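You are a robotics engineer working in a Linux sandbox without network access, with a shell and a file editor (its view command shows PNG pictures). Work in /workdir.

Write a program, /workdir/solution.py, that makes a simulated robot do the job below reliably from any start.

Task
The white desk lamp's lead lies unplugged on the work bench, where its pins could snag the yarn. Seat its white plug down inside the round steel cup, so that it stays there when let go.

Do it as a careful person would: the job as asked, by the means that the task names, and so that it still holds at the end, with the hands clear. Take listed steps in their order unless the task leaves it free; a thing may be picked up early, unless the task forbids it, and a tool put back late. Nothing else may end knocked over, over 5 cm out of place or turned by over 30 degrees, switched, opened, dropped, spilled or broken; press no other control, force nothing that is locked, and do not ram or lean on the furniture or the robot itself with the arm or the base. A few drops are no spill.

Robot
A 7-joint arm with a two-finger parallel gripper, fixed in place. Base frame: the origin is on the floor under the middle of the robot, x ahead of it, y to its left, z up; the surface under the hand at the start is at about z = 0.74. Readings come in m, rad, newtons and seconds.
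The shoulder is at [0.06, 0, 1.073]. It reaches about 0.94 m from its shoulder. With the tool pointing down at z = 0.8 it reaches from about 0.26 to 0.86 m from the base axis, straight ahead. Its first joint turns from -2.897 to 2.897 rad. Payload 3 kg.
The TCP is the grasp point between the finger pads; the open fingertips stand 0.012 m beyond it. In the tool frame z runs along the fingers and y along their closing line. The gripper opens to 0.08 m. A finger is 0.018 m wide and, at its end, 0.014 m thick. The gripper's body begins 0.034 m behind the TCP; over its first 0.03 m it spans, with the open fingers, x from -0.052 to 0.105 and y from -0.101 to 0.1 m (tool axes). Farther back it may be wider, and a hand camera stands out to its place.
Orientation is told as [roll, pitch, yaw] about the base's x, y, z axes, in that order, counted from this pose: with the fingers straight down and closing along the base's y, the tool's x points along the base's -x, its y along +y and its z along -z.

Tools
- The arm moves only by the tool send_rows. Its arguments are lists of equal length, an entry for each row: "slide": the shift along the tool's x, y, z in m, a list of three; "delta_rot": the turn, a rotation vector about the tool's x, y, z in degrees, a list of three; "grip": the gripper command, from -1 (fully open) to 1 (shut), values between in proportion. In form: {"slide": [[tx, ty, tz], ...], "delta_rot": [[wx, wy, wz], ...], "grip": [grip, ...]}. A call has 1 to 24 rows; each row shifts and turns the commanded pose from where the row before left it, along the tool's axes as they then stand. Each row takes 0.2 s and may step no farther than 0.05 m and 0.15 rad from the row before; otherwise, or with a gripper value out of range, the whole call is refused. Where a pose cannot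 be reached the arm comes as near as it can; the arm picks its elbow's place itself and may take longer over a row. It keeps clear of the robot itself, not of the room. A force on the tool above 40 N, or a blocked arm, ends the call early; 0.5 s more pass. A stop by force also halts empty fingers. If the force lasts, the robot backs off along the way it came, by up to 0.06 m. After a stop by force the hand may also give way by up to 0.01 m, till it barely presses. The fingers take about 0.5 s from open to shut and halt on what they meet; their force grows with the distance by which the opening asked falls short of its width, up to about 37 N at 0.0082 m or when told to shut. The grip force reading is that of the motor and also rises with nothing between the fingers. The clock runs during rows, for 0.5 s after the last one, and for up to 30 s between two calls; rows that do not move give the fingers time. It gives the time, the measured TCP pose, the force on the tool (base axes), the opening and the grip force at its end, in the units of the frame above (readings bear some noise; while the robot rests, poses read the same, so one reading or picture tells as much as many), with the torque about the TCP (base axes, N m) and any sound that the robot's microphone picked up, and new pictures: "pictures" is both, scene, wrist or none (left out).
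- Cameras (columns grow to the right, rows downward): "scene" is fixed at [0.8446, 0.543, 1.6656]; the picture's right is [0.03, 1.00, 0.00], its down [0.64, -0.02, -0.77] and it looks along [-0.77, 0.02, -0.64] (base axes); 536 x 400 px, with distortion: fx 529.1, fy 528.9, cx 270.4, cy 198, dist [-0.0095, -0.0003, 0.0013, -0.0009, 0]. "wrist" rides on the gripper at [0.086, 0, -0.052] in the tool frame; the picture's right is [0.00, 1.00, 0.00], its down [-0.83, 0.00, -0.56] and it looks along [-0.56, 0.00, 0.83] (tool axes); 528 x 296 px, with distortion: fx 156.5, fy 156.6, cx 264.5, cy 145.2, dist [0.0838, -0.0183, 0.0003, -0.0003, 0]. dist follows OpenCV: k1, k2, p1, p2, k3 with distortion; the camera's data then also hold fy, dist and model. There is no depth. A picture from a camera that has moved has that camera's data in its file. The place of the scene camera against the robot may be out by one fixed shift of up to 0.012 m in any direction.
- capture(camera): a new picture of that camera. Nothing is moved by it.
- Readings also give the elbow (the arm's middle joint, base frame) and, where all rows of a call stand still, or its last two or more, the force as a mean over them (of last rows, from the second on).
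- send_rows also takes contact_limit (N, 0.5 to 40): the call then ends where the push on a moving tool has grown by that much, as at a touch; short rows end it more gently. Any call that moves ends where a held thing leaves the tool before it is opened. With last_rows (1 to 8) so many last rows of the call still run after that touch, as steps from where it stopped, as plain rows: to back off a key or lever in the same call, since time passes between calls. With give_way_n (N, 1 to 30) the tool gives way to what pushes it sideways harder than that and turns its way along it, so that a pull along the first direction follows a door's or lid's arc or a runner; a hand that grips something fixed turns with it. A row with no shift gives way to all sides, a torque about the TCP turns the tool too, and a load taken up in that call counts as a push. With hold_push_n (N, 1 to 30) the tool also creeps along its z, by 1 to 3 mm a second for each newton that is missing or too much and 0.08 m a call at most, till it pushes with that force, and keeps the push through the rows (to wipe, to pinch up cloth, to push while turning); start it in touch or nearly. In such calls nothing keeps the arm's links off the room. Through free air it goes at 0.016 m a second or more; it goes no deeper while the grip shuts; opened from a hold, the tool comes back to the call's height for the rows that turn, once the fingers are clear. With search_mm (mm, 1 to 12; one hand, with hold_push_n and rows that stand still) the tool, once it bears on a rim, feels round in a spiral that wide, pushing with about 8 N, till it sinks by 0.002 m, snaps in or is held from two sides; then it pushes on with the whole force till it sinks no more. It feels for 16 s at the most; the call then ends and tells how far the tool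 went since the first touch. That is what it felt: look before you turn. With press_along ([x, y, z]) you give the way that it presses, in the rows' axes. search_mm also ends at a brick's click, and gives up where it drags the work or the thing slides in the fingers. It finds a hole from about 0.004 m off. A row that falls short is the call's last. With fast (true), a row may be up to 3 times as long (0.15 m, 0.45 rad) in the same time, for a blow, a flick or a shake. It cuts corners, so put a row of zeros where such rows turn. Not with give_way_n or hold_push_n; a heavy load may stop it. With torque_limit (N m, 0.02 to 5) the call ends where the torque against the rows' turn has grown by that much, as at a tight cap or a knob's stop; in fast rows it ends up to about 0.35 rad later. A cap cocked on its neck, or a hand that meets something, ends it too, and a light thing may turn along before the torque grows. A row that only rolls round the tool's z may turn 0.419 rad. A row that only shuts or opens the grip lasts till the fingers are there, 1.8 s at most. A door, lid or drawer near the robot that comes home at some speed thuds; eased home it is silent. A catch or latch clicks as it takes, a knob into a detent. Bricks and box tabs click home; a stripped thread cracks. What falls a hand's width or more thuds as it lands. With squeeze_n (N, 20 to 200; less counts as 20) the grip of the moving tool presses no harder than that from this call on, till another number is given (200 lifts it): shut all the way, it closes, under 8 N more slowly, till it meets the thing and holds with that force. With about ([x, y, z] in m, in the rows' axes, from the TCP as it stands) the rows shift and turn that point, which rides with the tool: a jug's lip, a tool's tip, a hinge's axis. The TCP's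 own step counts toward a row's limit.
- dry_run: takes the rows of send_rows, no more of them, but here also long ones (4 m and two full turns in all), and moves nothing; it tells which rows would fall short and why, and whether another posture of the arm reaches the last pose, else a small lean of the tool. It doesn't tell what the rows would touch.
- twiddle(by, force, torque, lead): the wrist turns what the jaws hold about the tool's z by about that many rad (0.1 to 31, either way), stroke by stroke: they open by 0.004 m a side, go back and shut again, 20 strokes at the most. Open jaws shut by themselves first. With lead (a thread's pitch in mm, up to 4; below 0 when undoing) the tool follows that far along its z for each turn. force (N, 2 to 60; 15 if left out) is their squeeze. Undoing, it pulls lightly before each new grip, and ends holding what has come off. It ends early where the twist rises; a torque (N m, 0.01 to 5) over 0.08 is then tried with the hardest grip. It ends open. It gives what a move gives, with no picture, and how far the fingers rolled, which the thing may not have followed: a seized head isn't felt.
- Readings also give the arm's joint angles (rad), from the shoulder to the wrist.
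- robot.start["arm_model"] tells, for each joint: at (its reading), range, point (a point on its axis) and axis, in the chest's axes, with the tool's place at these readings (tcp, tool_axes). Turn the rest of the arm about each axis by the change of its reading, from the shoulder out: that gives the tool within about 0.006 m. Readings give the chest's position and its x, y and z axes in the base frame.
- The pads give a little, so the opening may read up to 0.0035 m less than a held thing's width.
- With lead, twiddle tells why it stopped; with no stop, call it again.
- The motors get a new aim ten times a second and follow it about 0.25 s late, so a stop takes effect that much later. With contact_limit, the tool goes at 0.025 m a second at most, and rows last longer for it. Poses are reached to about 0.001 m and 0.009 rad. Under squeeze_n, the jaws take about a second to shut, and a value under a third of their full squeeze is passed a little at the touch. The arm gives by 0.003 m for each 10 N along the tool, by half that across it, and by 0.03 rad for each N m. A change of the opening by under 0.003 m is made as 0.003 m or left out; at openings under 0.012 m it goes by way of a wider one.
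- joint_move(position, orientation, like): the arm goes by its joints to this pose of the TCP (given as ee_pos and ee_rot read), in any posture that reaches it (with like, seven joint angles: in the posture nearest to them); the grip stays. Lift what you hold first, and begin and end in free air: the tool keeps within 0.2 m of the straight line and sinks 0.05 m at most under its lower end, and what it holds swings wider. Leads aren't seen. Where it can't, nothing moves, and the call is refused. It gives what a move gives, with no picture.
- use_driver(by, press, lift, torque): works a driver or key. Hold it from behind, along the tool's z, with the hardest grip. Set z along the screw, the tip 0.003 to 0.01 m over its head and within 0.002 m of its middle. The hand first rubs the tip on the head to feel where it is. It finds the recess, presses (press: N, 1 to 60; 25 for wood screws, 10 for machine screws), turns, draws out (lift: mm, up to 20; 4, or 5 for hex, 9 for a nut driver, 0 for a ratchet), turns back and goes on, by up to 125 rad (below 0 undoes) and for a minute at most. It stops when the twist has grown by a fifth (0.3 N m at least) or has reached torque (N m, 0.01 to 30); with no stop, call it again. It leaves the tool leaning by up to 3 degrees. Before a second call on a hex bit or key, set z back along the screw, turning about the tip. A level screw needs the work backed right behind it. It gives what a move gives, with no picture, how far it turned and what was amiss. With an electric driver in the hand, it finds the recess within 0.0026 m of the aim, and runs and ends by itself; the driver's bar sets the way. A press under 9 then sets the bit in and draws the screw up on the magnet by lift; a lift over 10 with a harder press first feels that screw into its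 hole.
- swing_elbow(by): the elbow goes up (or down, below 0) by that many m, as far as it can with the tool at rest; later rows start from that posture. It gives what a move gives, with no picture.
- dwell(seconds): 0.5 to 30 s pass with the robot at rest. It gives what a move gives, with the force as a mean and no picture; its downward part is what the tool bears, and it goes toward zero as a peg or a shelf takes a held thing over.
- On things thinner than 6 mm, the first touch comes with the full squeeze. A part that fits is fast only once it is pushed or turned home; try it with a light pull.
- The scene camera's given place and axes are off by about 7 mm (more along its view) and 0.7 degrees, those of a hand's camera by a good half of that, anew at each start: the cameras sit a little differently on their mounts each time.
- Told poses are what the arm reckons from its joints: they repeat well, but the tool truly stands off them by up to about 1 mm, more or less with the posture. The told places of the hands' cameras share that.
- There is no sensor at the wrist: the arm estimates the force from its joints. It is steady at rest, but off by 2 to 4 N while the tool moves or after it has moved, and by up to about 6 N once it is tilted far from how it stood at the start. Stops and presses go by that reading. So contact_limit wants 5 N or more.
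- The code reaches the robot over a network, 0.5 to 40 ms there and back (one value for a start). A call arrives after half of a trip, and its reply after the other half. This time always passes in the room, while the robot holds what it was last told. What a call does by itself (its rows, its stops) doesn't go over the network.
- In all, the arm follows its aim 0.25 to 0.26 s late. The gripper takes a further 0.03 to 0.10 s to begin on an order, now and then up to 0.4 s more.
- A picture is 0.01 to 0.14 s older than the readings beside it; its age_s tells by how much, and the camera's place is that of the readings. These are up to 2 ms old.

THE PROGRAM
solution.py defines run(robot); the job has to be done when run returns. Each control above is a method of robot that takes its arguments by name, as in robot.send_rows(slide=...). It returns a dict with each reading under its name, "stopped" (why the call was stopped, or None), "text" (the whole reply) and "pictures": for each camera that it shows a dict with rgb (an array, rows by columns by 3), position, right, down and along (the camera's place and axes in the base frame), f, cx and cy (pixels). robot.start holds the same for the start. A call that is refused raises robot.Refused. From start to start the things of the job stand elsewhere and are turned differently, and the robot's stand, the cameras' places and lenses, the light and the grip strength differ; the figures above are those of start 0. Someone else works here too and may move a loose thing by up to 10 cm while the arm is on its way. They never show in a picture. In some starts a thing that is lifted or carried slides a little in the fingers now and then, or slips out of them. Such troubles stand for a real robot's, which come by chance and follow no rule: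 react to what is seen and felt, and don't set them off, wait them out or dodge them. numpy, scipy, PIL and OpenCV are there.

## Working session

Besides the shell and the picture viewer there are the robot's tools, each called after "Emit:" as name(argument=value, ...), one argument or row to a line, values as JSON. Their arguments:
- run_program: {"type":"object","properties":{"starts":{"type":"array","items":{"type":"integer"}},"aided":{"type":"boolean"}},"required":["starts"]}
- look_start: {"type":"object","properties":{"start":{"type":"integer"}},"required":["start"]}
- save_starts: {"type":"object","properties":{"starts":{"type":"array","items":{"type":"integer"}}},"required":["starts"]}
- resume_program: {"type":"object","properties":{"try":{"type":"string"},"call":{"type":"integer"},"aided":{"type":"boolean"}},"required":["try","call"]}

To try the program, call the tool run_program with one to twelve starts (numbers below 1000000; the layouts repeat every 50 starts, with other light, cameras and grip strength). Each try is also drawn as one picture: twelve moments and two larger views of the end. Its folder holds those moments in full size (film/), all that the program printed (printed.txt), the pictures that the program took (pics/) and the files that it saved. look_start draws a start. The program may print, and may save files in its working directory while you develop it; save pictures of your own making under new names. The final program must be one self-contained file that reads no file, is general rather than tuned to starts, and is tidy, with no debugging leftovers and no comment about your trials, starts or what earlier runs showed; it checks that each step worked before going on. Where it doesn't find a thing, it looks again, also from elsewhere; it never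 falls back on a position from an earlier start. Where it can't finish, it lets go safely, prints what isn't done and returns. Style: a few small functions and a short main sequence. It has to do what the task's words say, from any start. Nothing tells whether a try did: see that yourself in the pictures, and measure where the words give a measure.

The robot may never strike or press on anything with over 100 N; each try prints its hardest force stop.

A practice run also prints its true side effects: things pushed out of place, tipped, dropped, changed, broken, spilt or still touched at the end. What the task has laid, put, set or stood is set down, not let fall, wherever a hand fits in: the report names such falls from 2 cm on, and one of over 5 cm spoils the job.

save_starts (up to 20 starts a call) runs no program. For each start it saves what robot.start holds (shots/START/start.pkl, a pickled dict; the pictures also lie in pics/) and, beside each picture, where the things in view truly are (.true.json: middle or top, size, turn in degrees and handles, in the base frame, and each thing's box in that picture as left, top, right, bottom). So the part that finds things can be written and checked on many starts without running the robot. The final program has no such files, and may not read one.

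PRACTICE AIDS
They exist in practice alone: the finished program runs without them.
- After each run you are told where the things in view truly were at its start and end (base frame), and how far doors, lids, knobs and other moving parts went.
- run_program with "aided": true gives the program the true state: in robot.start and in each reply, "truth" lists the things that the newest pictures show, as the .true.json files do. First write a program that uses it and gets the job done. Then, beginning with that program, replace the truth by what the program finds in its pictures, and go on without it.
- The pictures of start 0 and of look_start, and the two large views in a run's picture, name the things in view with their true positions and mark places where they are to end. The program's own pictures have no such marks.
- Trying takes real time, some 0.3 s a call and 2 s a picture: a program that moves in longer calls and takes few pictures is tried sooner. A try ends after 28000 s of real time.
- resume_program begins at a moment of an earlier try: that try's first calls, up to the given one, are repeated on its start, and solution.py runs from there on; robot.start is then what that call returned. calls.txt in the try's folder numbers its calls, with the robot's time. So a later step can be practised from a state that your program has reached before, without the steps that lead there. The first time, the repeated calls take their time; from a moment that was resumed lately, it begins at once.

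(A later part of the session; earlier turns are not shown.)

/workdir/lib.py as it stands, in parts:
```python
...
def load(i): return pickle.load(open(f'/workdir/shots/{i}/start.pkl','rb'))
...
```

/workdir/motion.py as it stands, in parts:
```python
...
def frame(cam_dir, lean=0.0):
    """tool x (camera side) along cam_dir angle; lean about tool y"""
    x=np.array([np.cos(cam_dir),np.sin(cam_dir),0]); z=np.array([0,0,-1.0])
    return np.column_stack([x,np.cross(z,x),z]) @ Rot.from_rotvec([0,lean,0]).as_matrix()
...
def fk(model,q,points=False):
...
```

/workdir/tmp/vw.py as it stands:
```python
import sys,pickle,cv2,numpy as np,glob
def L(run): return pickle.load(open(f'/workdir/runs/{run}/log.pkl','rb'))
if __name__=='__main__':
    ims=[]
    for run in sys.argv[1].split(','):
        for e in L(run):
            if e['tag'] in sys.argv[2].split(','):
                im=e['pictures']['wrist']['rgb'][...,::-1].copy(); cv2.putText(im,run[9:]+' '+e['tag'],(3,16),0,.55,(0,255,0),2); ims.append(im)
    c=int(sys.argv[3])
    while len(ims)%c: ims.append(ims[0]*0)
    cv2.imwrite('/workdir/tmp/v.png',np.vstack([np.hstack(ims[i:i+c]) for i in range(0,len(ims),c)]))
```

View /workdir/tmp/v.png

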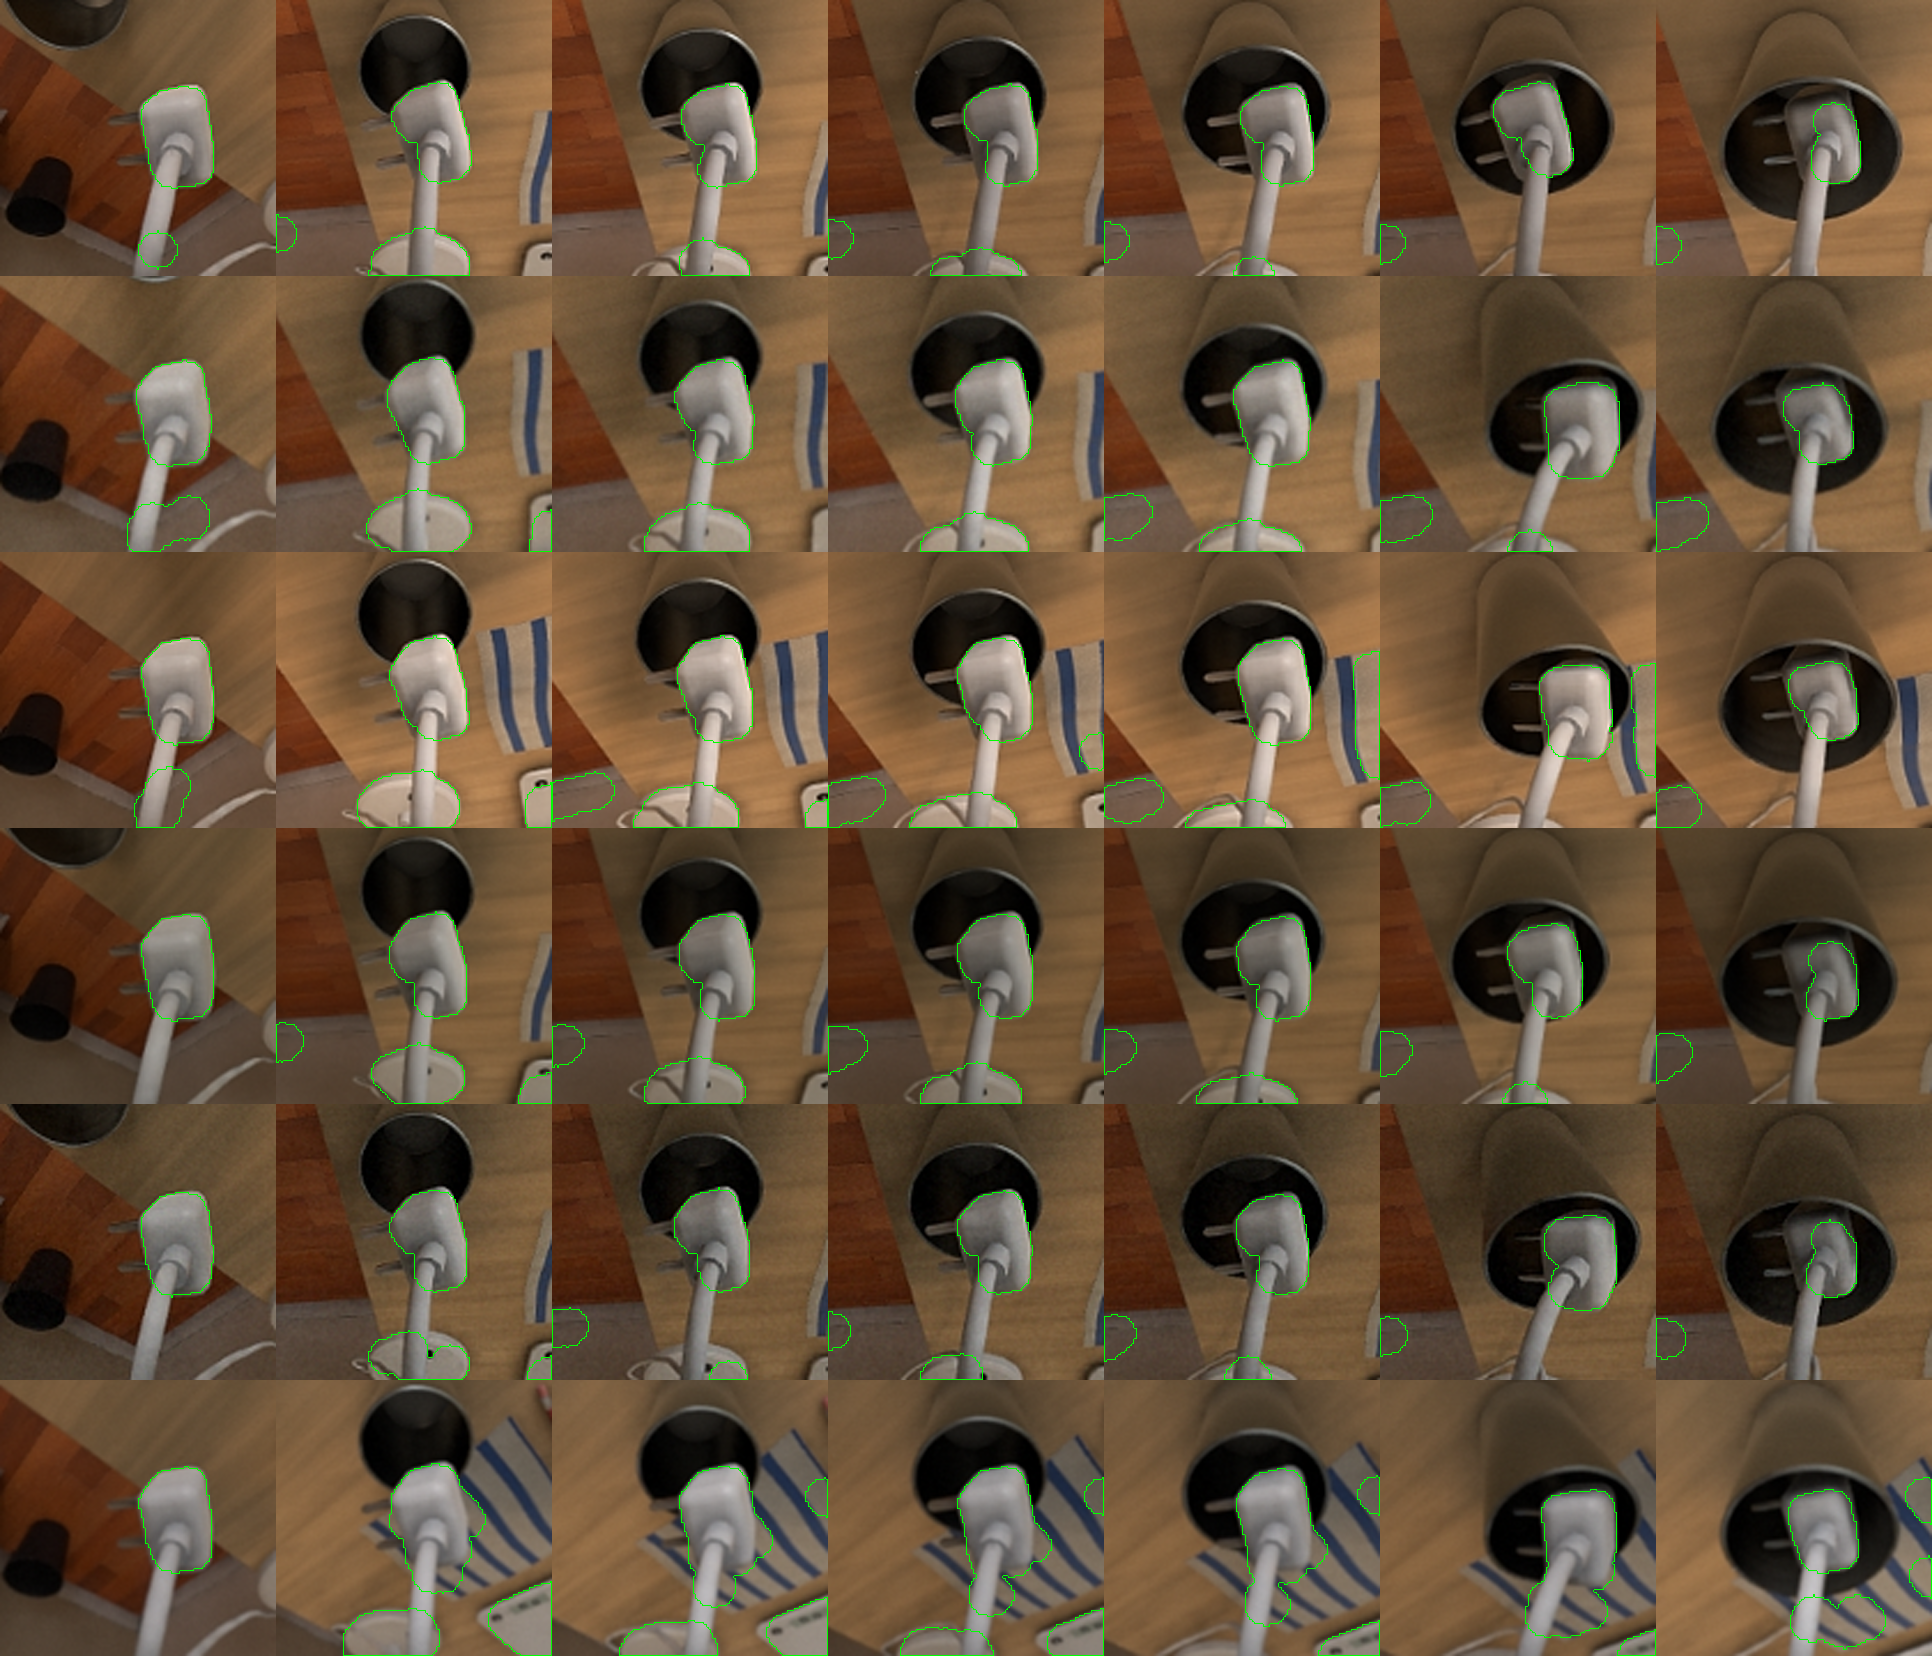

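```bash
cd /workdir && cat > dev/main.py <<'E'
"""Seat the desk lamp's plug in the steel cup.

The plug and the fingers do not fit into the cup together, so the hand pinches
the lead just behind the plug and lowers the plug in on it.
"""
from collections import namedtuple

import cv2
import numpy as np
from scipy import ndimage
from scipy.spatial.transform import Rotation

UP = np.array([0.0, 0.0, 1.0])
FLAT = np.array([1.0, 1.0, 0.0])
DOWN = np.diag([-1.0, 1.0, -1.0])  # the tool's axes at ee_rot = 0

# The robot (m, rad).
SHOULDER = np.array([0.06, 0.0, 0.0])
CAMERA = np.array([0.086, 0.0, -0.052])
FINGERTIP = np.array([[9, 49.4, 9.3], [9, 38.6, 9], [0, 37.9, 7],  # outline of an open black tip, tool frame
                      [-9, 40.6, -5.2], [-9, 49, -5.4], [9, 49.6, -5.6]]) / 1000
ROUND_THE_MAST = [  # postures that bring the forearm from behind the robot's mast to its front
    [2.0, -1.0, 0.9, 2.3, 0.8, 1.6, 1.8], [2.3, -1.2, 0.6, 2.5, 0.6, 1.8, 1.8],
    [2.6, -1.3, 0.3, 2.6, 0.3, 1.85, 1.8], [2.8, -1.4, 0.1, 2.6, 0.1, 1.94, 1.8],
    [2.6, -1.5, 0, 2.6, 0, 2.04, 1.8], [2.2, -1.5, 0, 2.6, 0, 2.04, 1.5],
    [1.8, -1.5, 0, 2.6, 0, 2.04, 1.0], [1.3, -1.5, 0, 2.6, 0, 2.04, 0.5],
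    [1.3, -1.0, 0, 2.6, 0, 1.54, 0], [1.3, -0.4, 0, 2.3, 0, 1.24, 0]]
LEAN = -0.21  # keeps the wrist clear of the lamp's shade
OPEN = 0.08

# The things (m).
BENCH = 0.74
RIM = BENCH + 0.115
MOUTH = 0.033  # the cup's inner radius
HOLD_AT = 0.094  # along the lead, from the middle of the plug
HANG = (0.0165, 0.072)  # the held plug's middle: to the camera's side of the TCP, and under it
PLUG_FOOT = 0.029  # from the hanging plug's middle down to its lowest corner
PINS = 0.013  # the pins need room: the body goes in so far off the cup's middle
HAND_ROOM = 0.17  # from the pinch to the cup's middle

Plug = namedtuple("Plug", "middle hold heading lamp")


class Trouble(Exception):
    """A step did not work."""


# ---------------------------------------------------------------- geometry

def unit(vector):
    return vector / np.linalg.norm(vector, axis=-1, keepdims=True)


def level(angle):
    return np.stack([np.cos(angle), np.sin(angle), np.zeros_like(angle)], -1)


def bearing(vector):
    return np.arctan2(vector[1], vector[0])


def apart(a, b):
    return np.linalg.norm((a - b) * FLAT, axis=-1)


def at_height(point, height):
    return point * FLAT + height * UP


def inward(point):
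    """The level direction from a point to the robot."""
    return unit((SHOULDER - point) * FLAT)


def hand_axes(camera_side, lean=LEAN):
    """The tool's axes with the fingers down and the camera on the given side."""
    x = unit(camera_side * FLAT)
    return np.column_stack([x, np.cross(x, UP), -UP]) @ Rotation.from_rotvec([0, lean, 0]).as_matrix()


def pose_of(reply):
    return np.array(reply["ee_pos"], float), Rotation.from_euler("xyz", reply["ee_rot"]).as_matrix() @ DOWN


def level_grid(middle, reach, pitch, height):
    ticks = np.arange(-reach, reach, pitch)
    return np.stack(np.broadcast_arrays(middle[0] + ticks, middle[1] + ticks[:, None], height), -1)


def rings(radii, count=36):
    return np.multiply.outer(radii, level(np.arange(count) * 2 * np.pi / count)).reshape(-1, 3)


def climb(score, start, spans, rounds):
    """The best point and its score, from ever finer grids along the rows of spans."""
    steps = np.stack(np.meshgrid(*[np.linspace(-1, 1, 11)] * len(spans)), -1).reshape(-1, len(spans)) @ spans
    for shrink in 3.0 ** np.arange(rounds):
        trials = start + steps / shrink
        scores = score(trials)
        start = trials[np.argmax(scores)]
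    return start, scores.max()


# ---------------------------------------------------------------- seeing

class View:
    """A picture whose layers can be read at points of the base frame."""

    def __init__(self, shot, shift=0.0):
        self.eye = np.array(shot["position"], float) + shift
        self.axes = np.array([shot["right"], shot["down"], shot["along"]], float)
        self.focal = np.array([shot["f"], shot["fy"]])
        self.middle = np.array([shot["cx"], shot["cy"]])
        self.dist = shot["dist"]
        red, green, blue = np.log(cv2.GaussianBlur(np.float32(shot["rgb"]), (0, 0), 0.6) + 8).transpose(2, 0, 1)
        self.light, self.warmth, self.tint = (red + green + blue) / 3, red - blue, green - (red + blue) / 2

    def read(self, layer, points, outside=0.0):
        local = (points - self.eye) @ self.axes.T
        xy = local[..., :2] / np.maximum(local[..., 2:], 1e-3)
        r2 = np.minimum((xy ** 2).sum(-1, keepdims=True), 4.0)
        uv = xy * (1 + self.dist[0] * r2 + self.dist[1] * r2 ** 2) * self.focal + self.middle
        return ndimage.map_coordinates(layer, [uv[..., 1], uv[..., 0]], order=1, cval=outside)

    def wood_and_white(self, near):
        """Layers for bare wood and for white plastic, judged against the bench near a point."""
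        points = level_grid(near, 0.3, 0.01, BENCH)
        light, warmth, tint = (self.read(layer, points) for layer in (self.light, self.warmth, self.tint))
        bench = (tint > 0.035) & (warmth > 0.4) & (warmth < 1.0) & (light > 4.2)
        light, warmth = (np.median(light[bench]), np.median(warmth[bench])) if bench.sum() > 20 else (4.7, 0.7)
        paler, lighter = warmth - self.warmth, self.light - light
        wood = (abs(paler) < 0.16) & (self.tint > 0.025) & (lighter > -1.0)
        white = np.clip(paler / 0.48, 0, 1) * (paler < 0.85) * np.clip(2 + lighter / 0.3, 0, 1)
        return np.float32(wood), np.float32(white)


def mount_error(replies):
    """How far the hand's camera sits off its told place (tool frame), from the open fingertips."""
    sides = np.roll(FINGERTIP, -1, 0) - FINGERTIP
    edge = (FINGERTIP + np.linspace(0.15, 0.85, 5)[:, None, None] * sides).reshape(-1, 3)
    out = unit(np.cross(np.tile(sides, (5, 1)), edge - CAMERA))
    out *= 0.0012 * np.sign(np.sum(out * (edge - FINGERTIP.mean(0)), -1, keepdims=True))
    edge, out = (np.vstack([one, one * [1, -1, 1]]) for one in (edge, out))
    looks = [(View(reply["pictures"]["wrist"]), *pose_of(reply)) for reply in replies]

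    def contrast(shifts):
        points = np.stack([edge + out, edge - out])[:, None] - shifts[:, None]
        lights = np.array([view.read(view.light, tcp + points @ axes.T) for view, tcp, axes in looks])
        return np.tanh(lights[:, 0] - lights[:, 1]).mean((0, 2))

    return climb(contrast, np.zeros(3), 0.011 * np.eye(3), 3)[0]


def find_cup(view, near, reach):
    """The middle of the cup's rim: a dark disc of the mouth's size over wood. None if it is not seen."""
    def contrast(middles, gap, count):
        inner, outer = (view.read(view.light, middles[:, None] + rings(MOUTH + d, count), np.nan) for d in (-gap, gap))
        return np.nan_to_num(np.tanh(outer - inner) * (inner < np.log(90))).mean(-1)

    wood, _ = view.wood_and_white(near)
    grid = level_grid(near, reach, 0.005, RIM).reshape(-1, 3)
    rough = contrast(grid, 0.007, 24)
    best, best_score = None, 0.36
    while rough.max() > 0.5:
        peak = grid[np.argmax(rough)]
        rough[apart(grid, peak) < 0.04] = 0
        middle, score = climb(lambda m: contrast(m, 0.002, 60), peak, 0.008 * np.eye(3)[:2], 3)
        on_bench = view.read(wood, at_height(middle, BENCH) + rings([0.05, 0.08, 0.11])).mean()
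        if score > best_score and on_bench > 0.25:
            best, best_score = middle, score
    return best


def trace_lead(view, white, plug):
    """Beam search for the thin white line that leaves the plug: its lengths, its points, how clear it is."""
    step = 0.006
    lengths = np.arange(0.022, 0.146, step)
    heading = np.arange(90) * np.pi / 45
    paths, score = (plug + lengths[0] * level(heading))[:, None], np.zeros(len(heading))
    for length in lengths[1:]:
        turns = np.linspace(-0.35, 0.35, 9) * (0.1 if length < 0.036 else 1.0)  # the sleeve is stiff
        parent, turn = np.repeat(np.arange(len(paths)), len(turns)), np.tile(turns, len(paths))
        heading = heading[parent] + turn
        height = BENCH + np.interp(length, [0, 0.035, 0.085], [0.026, 0.017, 0.0035])
        point = at_height(paths[parent, -1] + step * level(heading), height)
        across = np.multiply.outer([-0.008, -0.0015, 0.0015, 0.008], level(heading + np.pi / 2))
        score = score[parent] + [-0.5, 0.5, 0.5, -0.5] @ view.read(white, point + across) - 0.8 * turn ** 2
        order = np.argsort(-score)
        cells = np.round(np.column_stack([point[:, :2] / 0.0012, heading / 0.1]))[order]
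        keep = order[np.sort(np.unique(cells, axis=0, return_index=True)[1])[:300]]
        paths = np.concatenate([paths[parent], point[:, None]], 1)[keep]
        heading, score = heading[keep], score[keep]
    return lengths, paths[0], score[0] / (len(lengths) - 1)


def find_plug(view, near, reach):
    """The lying plug: a small white block on wood that has a lead. None if it is not seen."""
    wood, white = view.wood_and_white(near)
    pitch = 0.002
    grid = level_grid(near, reach, pitch, BENCH + 0.026)
    thicker_than_lead = cv2.getStructuringElement(cv2.MORPH_ELLIPSE, (13, 13))
    blobs, count = ndimage.label(ndimage.binary_opening(view.read(white, grid) > 0.6, thicker_than_lead))
    best, best_score = None, 0.14
    for points in (grid[blobs == label] for label in range(1, count + 1)):
        middle = points.mean(0)
        bare = view.read(wood, at_height(middle, BENCH + 0.01) + rings([0.045, 0.06])).mean()
        if 0.0007 < len(points) * pitch ** 2 < 0.004 and bare > 0.55:
            lengths, lead, clearness = trace_lead(view, white, middle)
            if clearness * bare ** 2 > best_score:
                k = np.argmin(abs(lengths - HOLD_AT))
                best = Plug(middle, lead[k], unit(lead[k - 3] - lead[k + 2]), lead[-1] + 0.2 * unit(lead[-1] - lead[-4]))
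                best_score = clearness * bare ** 2
    return best


def find_hanging_plug(view, tcp, axes):
    """The middle of the plug's body as it hangs under the fingers. None if it is not there."""
    expected = tcp + HANG[0] * unit(axes[:, 0] * FLAT) - HANG[1] * UP
    plane = np.array([axes[:, 1], np.cross(unit(expected - view.eye), axes[:, 1])])
    _, white = view.wood_and_white(tcp)
    ring = rings(1.0, 48)[:, :2]
    outline = ring / np.linalg.norm(ring / [0.0145, 0.022], 3, axis=1, keepdims=True)

    def fit(poses):
        turned = np.einsum("nij,kj->nki", Rotation.from_rotvec(poses * UP).as_matrix()[:, :2, :2], outline)
        core, inner, outer = (expected + (poses[:, None, :2] + size * turned) @ plane for size in (0.45, 0.85, 1.15))
        edge = np.tanh(2 * (view.read(view.light, inner) - view.read(view.light, outer)))
        return ((edge + view.read(white, inner) - view.read(white, outer)) / 2 + view.read(white, core) - 1).mean(-1)

    pose, score = climb(fit, np.array([0.01, 0.0, 0.0]), np.diag([0.025, 0.025, 0.5]), 4)
    return expected + pose[:2] @ plane if score > 0.2 else None


def lead_ends_in_cup(view, cup):
    """Seen from above: the lead crosses the rim once and runs inward, and no plug sits in the mouth."""
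    _, white = view.wood_and_white(cup)
    pale = view.read(white, cup + rings([0.014, 0.02, 0.026], 72)).reshape(3, -1) > 0.5
    crossings = np.sum(pale[2] & ~np.roll(pale[2], 1))
    return crossings == 1 and pale.any(1).all() and pale.mean() < 0.35


def free_spot(view, cup, plug):
    """Bare wood near the cup, on the robot's side, where the cup leaves the hand room at the plug."""
    wood, _ = view.wood_and_white(cup)
    spots = level_grid(cup, 0.3, 0.01, BENCH).reshape(-1, 3)
    bare = view.read(wood, spots[:, None] + rings([0.015, 0.035, 0.05], 20)).mean(-1) > 0.95
    spots = spots[bare & (apart(spots, plug.middle) > HAND_ROOM + 0.06) & (apart(spots, plug.hold) > HAND_ROOM + 0.012)]
    if not len(spots):
        raise Trouble("there is no free spot for the cup")
    return at_height(spots[np.argmin(apart(spots, cup) + apart(spots, SHOULDER) * 0.6)], RIM)


# ---------------------------------------------------------------- moving

class Arm:
    """The robot, moved in the base frame. A move that fails raises Trouble."""

    def __init__(self, robot):
        self.robot, self.reply = robot, robot.start
        self.grip, self.mount = -1.0, np.zeros(3)

    def pose(self):
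        return pose_of(self.reply)

    def rows(self, slides, turn=(0, 0, 0), **options):
        self.reply = self.robot.send_rows(slide=np.array(slides).tolist(), grip=[self.grip] * len(slides),
                                          delta_rot=[np.degrees(turn).tolist()] * len(slides), **options)

    def move(self, goal, axes=None, step=0.03, **options):
        here, now = self.pose()
        turn = Rotation.from_matrix(now.T @ (now if axes is None else axes)).as_rotvec()
        count = int(max(np.linalg.norm(goal - here) / step, np.linalg.norm(turn) / 0.12)) + 1
        slides = Rotation.from_rotvec(np.outer(np.arange(count) / count, -turn)).apply(now.T @ (goal - here) / count)
        for first in range(0, count, 24):
            self.rows(slides[first:first + 24], turn / count, **options)
            if self.reply["stopped"]:
                raise Trouble(self.reply["stopped"])
        if np.linalg.norm(self.pose()[0] - goal) > 0.006:
            raise Trouble("the arm does not reach its goal")

    def touch_down(self, height):
        """Creeps straight down to a height, or till something is touched."""
        here, axes = self.pose()
        count = min(24, int((here[2] - height) / 0.0012) + 1)
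        if count > 0:
            self.rows([axes.T @ UP * (height - here[2]) / count] * count, contact_limit=6)

    def rise(self, height):
        here = self.pose()[0]
        if here[2] < height:
            self.move(at_height(here, height), step=0.012)

    def jaws(self, width, **options):
        self.grip = 1 - 2 * width / OPEN
        self.rows([[0, 0, 0]], **options)
        return self.reply["grip_width"]

    def look(self, camera="wrist"):
        self.rows([[0, 0, 0]], pictures=camera)
        return View(self.reply["pictures"][camera], self.pose()[1] @ self.mount if camera == "wrist" else 0.0)

    def swing(self, goal, axes, posture):
        self.reply = self.robot.joint_move(position=goal.tolist(), like=[float(angle) for angle in posture],
                                           orientation=Rotation.from_matrix(axes @ DOWN).as_euler("xyz").tolist())
        if self.reply["stopped"]:
            raise Trouble(self.reply["stopped"])

    def pose_at(self, posture):
        model = self.robot.start["arm_model"]
        tcp, axes = np.array(model["tcp"], float), np.array(model["tool_axes"], float).T
        for axis, point, reading, angle in list(zip(model["axis"], model["point"], model["at"], posture))[::-1]:
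            turn = Rotation.from_rotvec(unit(np.array(axis, float)) * (angle - reading)).as_matrix()
            tcp, axes = point + turn @ (tcp - point), turn @ axes
        return tcp + self.robot.start["chest position"], axes


# ---------------------------------------------------------------- the steps

def viewpoint(focus, aside):
    """A pose from which the hand's camera overlooks a place, swung aside round the robot."""
    reach = np.clip(apart(focus, SHOULDER) - 0.3, 0.36, 0.46)
    tcp = SHOULDER + reach * level(min(bearing(focus - SHOULDER) + aside, 1.95)) + (BENCH + 0.34) * UP
    return tcp, hand_axes(tcp - focus + 0.1 * inward(focus))


def rough_place(view):
    """Where to look for the plug, going by the scene camera."""
    aim = view.eye + view.axes[2] * (BENCH - view.eye[2]) / view.axes[2, 2]
    cup = find_cup(view, aim, 0.8)
    place = aim if cup is None else cup
    plug = find_plug(view, place, 0.6)
    return place if plug is None else plug.middle


def get_ready(arm, focus):
    """Brings the arm to the work, round the mast if need be, and calibrates the hand's camera."""
    tcp, axes = viewpoint(focus, 0.0)
    posture = [bearing(tcp - SHOULDER), 0.3, 0, 1.8, 0, 1.05, 0]
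    try:
        arm.swing(tcp, axes, posture)
    except arm.robot.Refused:
        for between in [np.add(arm.reply["joint angles"], [0.9, 0, 0, 0, 0, 0, 0])] + ROUND_THE_MAST:
            arm.swing(*arm.pose_at(between), between)
        arm.swing(tcp, axes, posture)
    arm.look()
    arm.mount = mount_error([arm.robot.start, arm.reply])


def survey(arm, focus):
    """Looks from several sides till cup and plug are found; also gives the last view."""
    cup = plug = None
    arm.rise(RIM + 0.07)
    for aside in (0.0, -0.4, 0.35, -0.7, 0.15):
        arm.move(*viewpoint(focus, aside))
        view = arm.look()
        cup = find_cup(view, focus, 0.6) if cup is None else cup
        plug = plug or find_plug(view, focus, 0.5)
        if cup is not None and plug:
            return cup, plug, view
        focus = plug.middle if plug else focus
    raise Trouble("the cup is not seen" if cup is None else "the plug is not seen")


def look_at_cup(arm, cup):
    """Finds the cup again from above it, within a hand's breadth of where it was."""
    for back, height in ((0.03, 0.11), (0.08, 0.17)):
        arm.move(cup + back * inward(cup) + height * UP, hand_axes(inward(cup)))
        found = find_cup(arm.look(), cup, 0.14)
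        if found is not None:
            return found
    raise Trouble("the cup is not seen")


def shift_cup(arm, cup, spot):
    """Carries the cup just clear of the bench and sets it down on the spot."""
    arm.jaws(OPEN)
    cup = look_at_cup(arm, cup)
    arm.move(cup + 0.012 * inward(cup) + 0.035 * UP, hand_axes(inward(cup)))
    cup = find_cup(arm.look(), cup, 0.015)
    if cup is None:
        raise Trouble("the cup has been moved")
    grasp = RIM - 0.015
    try:
        arm.move(at_height(cup, grasp), step=0.005, contact_limit=8)
        if abs(arm.jaws(0, squeeze_n=20) - 0.069) > 0.006:
            raise Trouble("the cup is not in the jaws")
        arm.move(at_height(cup, grasp + 0.008))
        arm.move(at_height(spot, grasp + 0.008), step=0.008)
    finally:
        arm.touch_down(max(grasp, arm.pose()[0][2] - 0.009))
        arm.jaws(OPEN, squeeze_n=200)
        arm.rise(RIM + 0.04)
    cup = look_at_cup(arm, spot)
    if apart(cup, spot) > 0.02:
        raise Trouble("the cup did not arrive")
    return cup


def way_to_lead(plug):
    """Points from the air on the robot's side, under the lamp's shade, down to just over the lead."""
    stages = ((0.085, 0.235), (0.015, 0.125), (0.0, 0.07), (0.0, 0.021))
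    return [at_height(plug.hold + back * inward(plug.hold), BENCH + height) for back, height in stages]


def look_at_plug(arm, plug):
    """Finds the plug again from close by, till it is where it was expected."""
    for _ in range(3):
        arm.move(way_to_lead(plug)[0] - 0.02 * UP, hand_axes(plug.heading))
        expected, plug = plug, find_plug(arm.look(), plug.middle, 0.16)
        if not plug:
            break
        if apart(plug.hold, expected.hold) < 0.02 and plug.heading @ expected.heading > 0.9:
            return plug
    raise Trouble("the plug is not seen from close by")


def pick_up(arm, plug):
    """Pinches the lead behind the plug and lifts the plug on it."""
    way = way_to_lead(plug)
    arm.jaws(0.026)
    for point in way[1:]:
        arm.move(point, hand_axes(plug.heading), step=0.015)
    arm.touch_down(BENCH + 0.011)
    if arm.pose()[0][2] > BENCH + 0.018:
        raise Trouble("the fingers did not get down beside the lead")
    arm.move(arm.pose()[0] + 0.001 * UP)
    if not 0.003 < arm.jaws(0) < 0.009:
        raise Trouble("the lead is not in the jaws")
    for point in way[-2::-1]:
        arm.move(point, step=0.012)


def aim_plug(arm, cup, nudge):
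    """Brings the hanging plug just over the cup's mouth; gives the cup's and the plug's places."""
    for clearance in (0.02, 0.006, 0.004, 0.004, 0.004):
        view = arm.look()
        tcp, axes = arm.pose()
        plug, seen = find_hanging_plug(view, tcp, axes), find_cup(view, cup, 0.14)
        if plug is None or seen is None:
            raise Trouble("the plug is not seen under the fingers" if plug is None else "the cup is not seen")
        cup = seen
        shift = cup + PINS * axes[:, 1] + nudge + (PLUG_FOOT + clearance) * UP - plug
        if apart(shift, 0) > 0.012:
            shift[2] = max(shift[2], 0.0)
        arm.move(tcp + shift, step=0.006)
        if np.linalg.norm(shift) < 0.005 and clearance < 0.005:
            break
    return cup, plug + shift


def lower_plug(arm, cup, plug):
    """Lowers the plug in steps. Gives None once it is inside, or the way it pushes the rim aside."""
    start = arm.pose()[0]
    for depth in (0.014, 0.026, 0.038, 0.05):
        arm.move(start - depth * UP, step=0.004)
        view = arm.look()
        rim = find_cup(view, cup, 0.04)
        if rim is None:
            raise Trouble("the cup's rim is not seen")
        if apart(rim, cup) > 0.006:
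            return unit(rim - cup)
    arm.move(at_height(start, max(RIM + 0.017, BENCH + 0.053 + start[2] - plug[2])), step=0.004)
    return None


def put_into_cup(arm, cup, lamp):
    """Carries the hanging plug to the cup and lowers it in; gives the cup's place."""
    away = unit((cup - lamp) * FLAT)
    arm.move(cup - HANG[0] * away + (HANG[1] + PLUG_FOOT + 0.025) * UP, hand_axes(away), step=0.012)
    nudge = np.zeros(3)
    for _ in range(6):
        cup, plug = aim_plug(arm, cup, nudge)
        above = arm.pose()[0][2] + 0.012
        pushed = lower_plug(arm, cup, plug)
        if pushed is None:
            return cup
        nudge -= 0.0035 * pushed
        arm.rise(above)
    raise Trouble("the plug keeps catching on the rim")


def lay_back(arm, plug):
    """Lays a plug that is still held back on the bench where it was taken."""
    if arm.grip > 0 and arm.reply["grip_width"] > 0.003:
        way = way_to_lead(plug)
        if apart(arm.pose()[0], plug.hold) > 0.03:
            arm.rise(way[0][2])
            way = way[:]
        else:
            way = way[-1:]
        for point in way:
            arm.move(point, hand_axes(plug.heading), step=0.012)


def check_seated(arm, cup):
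    """Looks straight into the cup."""
    for side in (inward(cup), inward(cup) + np.cross(UP, inward(cup))):
        arm.move(cup - 0.05 * unit(side) + 0.085 * UP, hand_axes(side, 0.3))
        view = arm.look()
        rim = find_cup(view, cup, 0.14)
        if rim is not None and lead_ends_in_cup(view, rim):
            return rim
    raise Trouble("the plug is not seen inside the cup")


class Job:
    """What is known so far: where to look, and the cup's own place while it stands aside."""

    def __init__(self, arm):
        self.arm, self.home, self.cup = arm, None, None
        self.focus = rough_place(View(arm.robot.start["pictures"]["scene"]))

    def make_room(self):
        """Finds the plug, and stands the cup aside if the hand needs its place."""
        for _ in range(3):
            self.cup, plug, view = survey(self.arm, self.focus)
            self.focus = plug.middle
            if apart(self.cup, plug.middle) > HAND_ROOM + 0.03 and apart(self.cup, plug.hold) > HAND_ROOM:
                return plug
            self.home = self.cup if self.home is None else self.home
            self.cup = shift_cup(self.arm, self.cup, free_spot(view, self.cup, plug))
        raise Trouble("the cup stays in the hand's way")

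    def seat_plug(self):
        plug = look_at_plug(self.arm, self.make_room())
        try:
            pick_up(self.arm, plug)
            self.cup = put_into_cup(self.arm, self.cup, plug.lamp)
        except Trouble:
            lay_back(self.arm, plug)
            raise
        finally:
            self.arm.jaws(0.022)
            self.arm.rise(RIM + 0.03)
        self.arm.rise(RIM + 0.07)
        self.cup = check_seated(self.arm, self.cup)

    def return_cup(self):
        if self.home is not None:
            self.cup = shift_cup(self.arm, self.cup, self.home)


def persist(robot, step, tries):
    """Runs a step till it works."""
    for _ in range(tries):
        try:
            step()
            return True
        except (Trouble, robot.Refused) as trouble:
            print("Trouble:", trouble)
    return False


def run(robot):
    arm = Arm(robot)
    job = Job(arm)
    if not persist(robot, lambda: get_ready(arm, job.focus), 1):
        print("Not done: the arm did not get to the bench; the plug has not been touched.")
        return
    seated = persist(robot, job.seat_plug, 5)
    if not persist(robot, job.return_cup, 3):
        print("Not done: the cup is not back in its place.")
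    persist(robot, lambda: arm.rise(RIM + 0.1), 1)
    print("The plug is seated in the cup." if seated else "Not done: the plug is not in the cup.")
E
cat > dev/debug.py <<'E'


# ---- development logging
import pickle as _pk, sys as _sys
_LOG=[]; _T={}
def _things(r):
    if 'truth' not in r: return {}
    t=r['truth']; t=t['things'] if isinstance(t,dict) else t
    return {x['name']+('' if 'centre' in x else ' floor'):x for x in t}
def _note(tag,r,mount):
    T=_things(r); _T.clear()
    if 'desk lamp plug' in T: _T['plug']=np.array(T['desk lamp plug']['centre'])
    if 'steel cup' in T: _T['cup']=np.array(T['steel cup']['centre'])
    elif 'steel cup floor' in T: _T['cup']=np.array(T['steel cup floor']['top'])
    _LOG.append(dict(tag=tag,pictures=r['pictures'],ee_pos=r['ee_pos'],ee_rot=r['ee_rot'],grip_width=r['grip_width'],truth=T,mount=mount))
    p=T.get('desk lamp plug',{});c=T.get('steel cup',{})
    print('#%d %s t=%s tcp'%(len(_LOG)-1,tag,r['time_s']),r['ee_pos'],'plug',p.get('centre'),p.get('tilt'),'cup',_T.get('cup'),c.get('tilt'))
_look=Arm.look
def _l(self,camera='wrist'):
    v=_look(self,camera); _note(_sys._getframe(1).f_code.co_name,self.reply,self.mount); return v
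Arm.look=_l
def _wrap(name,key,get=lambda r:r):
    f=globals()[name]
    def g(*a,**k):
        r=f(*a,**k)
        if r is None: print('    ',name,None)
        elif key in _T: print('    ',name,'err mm',np.round((get(r)-_T[key])*1000,1)[:2 if key=='cup' else 3])
        else: print('    ',name,np.round(get(r),4))
        return r
    globals()[name]=g
_wrap('find_cup','cup'); _wrap('find_plug','plug',lambda r:r.middle); _wrap('find_hanging_plug','plug')
_run=run
def run(robot):
    _note('start',robot.start,np.zeros(3))
    try: _run(robot)
    finally:
        _pk.dump(_LOG,open('log.pkl','wb')); print('\n'*0+'.'*1400)
E
cat > tmp/hg2.py <<'E'
import sys,os,glob; sys.path[:0]=['/workdir','/workdir/tmp','/workdir/dev']
import main; from main import *
from vw import L
np.set_printoptions(precision=4,suppress=True,linewidth=160)
last={}
_c=main.climb
def cl(*a):
    r=_c(*a); last['r']=r; return r
main.climb=cl
for run in sorted(glob.glob('runs/016_*')):
    log=L(run[5:]); E=mount_error(log[:2]); print(run,E)
    for e in log[1:]:
        p,R=pose_of(e); v=View(e['pictures']['wrist'],R@E)
        if e['tag'] in('check','park after','back after'): C=find_cup(v,p,0.2); print(e['tag'],lead_ends_in_cup(v,C))
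        if e['tag'] not in('hover','park after','lifted','hang','z0.970','z0.955','z0.940','z0.925','z0.910'): continue
        r=find_hanging_plug(v,p,R); T=e['truth']['desk lamp plug']; P=np.array(T['centre']); F=np.array([unit(R[:,0]*[1,1,0]),R[:,1],UP])
        print('  %-8s'%e['tag'],np.round(last['r'][1],2),np.round(last['r'][0][2],2),None if r is None else np.round(F@(r-P)*1000,1))
s=pickle.load(open('shots/0/start.pkl','rb')) if (pickle:=__import__('pickle')) else 0
print([k for k in s])
class Rb: start=s
a=Arm(Rb); print(a.pose_at(s['joint angles']),pose_of(s))
from motion import fk
print(a.pose_at(ROUND_THE_MAST[3]),fk(s['arm_model'],ROUND_THE_MAST[3]))
E
python3 tmp/hg2.py
```

```text
runs/016_start0 [-0.0095 -0.0012  0.0034]
park after False
  park after -0.78 0.11 None
  hover    -0.34 0.06 None
  lifted   0.8 -0.13 [-0.5  9.6 -0.7]
  hang     0.65 -0.26 [ 1.1  9.3 -0.8]
  z0.970   0.68 -0.21 [ 0.9 10.  -0.9]
  z0.955   0.72 -0.27 [-0.4  9.9 -0.6]
  z0.940   0.77 -0.19 [ 0.9  9.5 -0.7]
  z0.925   0.85 -0.3 [-0.1  5.5 -1.7]
  z0.910   0.64 -0.26 [-4.5 10.7  2. ]
check True
back after False
runs/016_start1 [ 0.0007  0.0015 -0.0007]
park after False
  park after 0.15 0.08 None
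  hover    -0.36 0.73 None
  lifted   0.77 -0.1 [ 1.   8.6 -1.2]
  hang     0.67 -0.32 [ 3.1  9.1 -1.8]
  z0.970   0.66 -0.24 [ 2.   9.5 -0.8]
  z0.955   0.73 -0.23 [ 2.4  9.3 -1.1]
  z0.940   0.75 -0.2 [ 1.9  8.4 -1.1]
  z0.925   0.71 -0.01 [-0.6 10.2 -0.7]
  z0.910   0.71 -0.28 [-3.8 10.1  3.8]
check True
back after False
runs/016_start15 [ 0.0012 -0.0042 -0.0017]
park after False
  park after 0.27 0.38 [228.4 152.  158.3]
  hover    -0.28 -0.62 None
  lifted   0.83 -0.09 [ 0.2  9.3 -1.1]
  hang     0.7 -0.25 [ 1.3  9.3 -1.4]
  z0.970   0.73 -0.25 [ 1.6  8.2 -1.4]
  z0.955   0.78 -0.23 [ 1.5  8.9 -1.2]
  z0.940   0.81 -0.17 [ 0.2  8.9 -0.7]
  z0.925   0.82 -0.04 [-0.7  8.8  0.9]
  z0.910   0.73 -0.07 [-5.4  9.5  3.6]
check True
back after False
runs/016_start2 [0.0002 0.     0.0064]
park after False
  park after -0.79 0.42 None
  hover    -0.28 -0.08 None
  lifted   0.76 -0.1 [-0.1  9.6 -1.1]
  hang     0.65 -0.32 [ 1.7 10.  -1.2]
  z0.970   0.64 -0.23 [ 0.5 10.7 -0.1]
  z0.955   0.68 -0.16 [ 1.4  8.7 -1.1]
  z0.940   0.72 -0.13 [ 0.2  8.1 -0. ]
  z0.925   0.82 -0.2 [-1.5  8.6  0.9]
  z0.910   0.58 -0.16 [-6.2  9.1  4.7]
check True
back after False
runs/016_start5 [ 0.0002  0.0005 -0.0002]
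park after False
  park after -0.79 0.66 None
  hover    -0.57 -0.09 None
  lifted   0.8 -0.1 [ 1.4  9.6 -0.9]
  hang     0.65 -0.27 [ 2.1  9.7 -1. ]
  z0.970   0.66 -0.31 [ 2.4  8.3 -1.6]
  z0.955   0.73 -0.22 [ 1.5  9.3 -1.1]
  z0.940   0.78 -0.13 [ 0.2  8.6 -0.1]
  z0.925   0.77 -0.05 [-2.3 10.3  1. ]
  z0.910   0.61 -0.18 [-4.6 10.5  4.9]
check True
back after False
runs/016_start6 [0.0007 0.0002 0.0049]
  hover    -0.34 0.26 None
  lifted   0.76 -0.13 [ 0.4  8.3 -0.8]
  hang     0.55 -0.68 [ 4.2 11.7 -3.4]
  z0.970   0.61 -0.19 [ 3.1  7.6 -1.8]
  z0.955   0.69 -0.17 [ 3.2  7.1 -1.9]
  z0.940   0.73 -0.16 [ 2.7  8.4 -1.7]
  z0.925   0.72 0.0 [-1.4  8.9  0.6]
  z0.910   0.85 -0.31 [-4.1  9.5  3.7]
check True
['stopped', 'text', 'time_s', 'ee_pos', 'ee_rot', 'wrist_force', 'ft_torque', 'grip_width', 'gripper_force', 'joint angles', 'elbow', 'chest position', 'chest axes', 'pictures', 'arm_model']
(array([-0.1998,  0.3585,  1.1491]), array([[-1.    , -0.0014,  0.0022],
       [-0.0014,  1.    ,  0.001 ],
       [-0.0022,  0.001 , -1.    ]])) (array([-0.1996,  0.3591,  1.1497]), array([[-1.   , -0.   ,  0.002],
       [-0.   ,  1.   ,  0.002],
       [-0.002,  0.002, -1.   ]]))
(array([-0.0643,  0.003 ,  1.2152]), array([[-0.4949, -0.869 ,  0.0027],
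       [-0.869 ,  0.4949,  0.0047],
       [-0.0054, -0.    , -1.    ]])) (array([-0.0642,  0.0032,  1.2152]), array([[-0.4949, -0.869 ,  0.0027],
       [-0.869 ,  0.4949,  0.0047],
       [-0.0054, -0.    , -1.    ]]))
```

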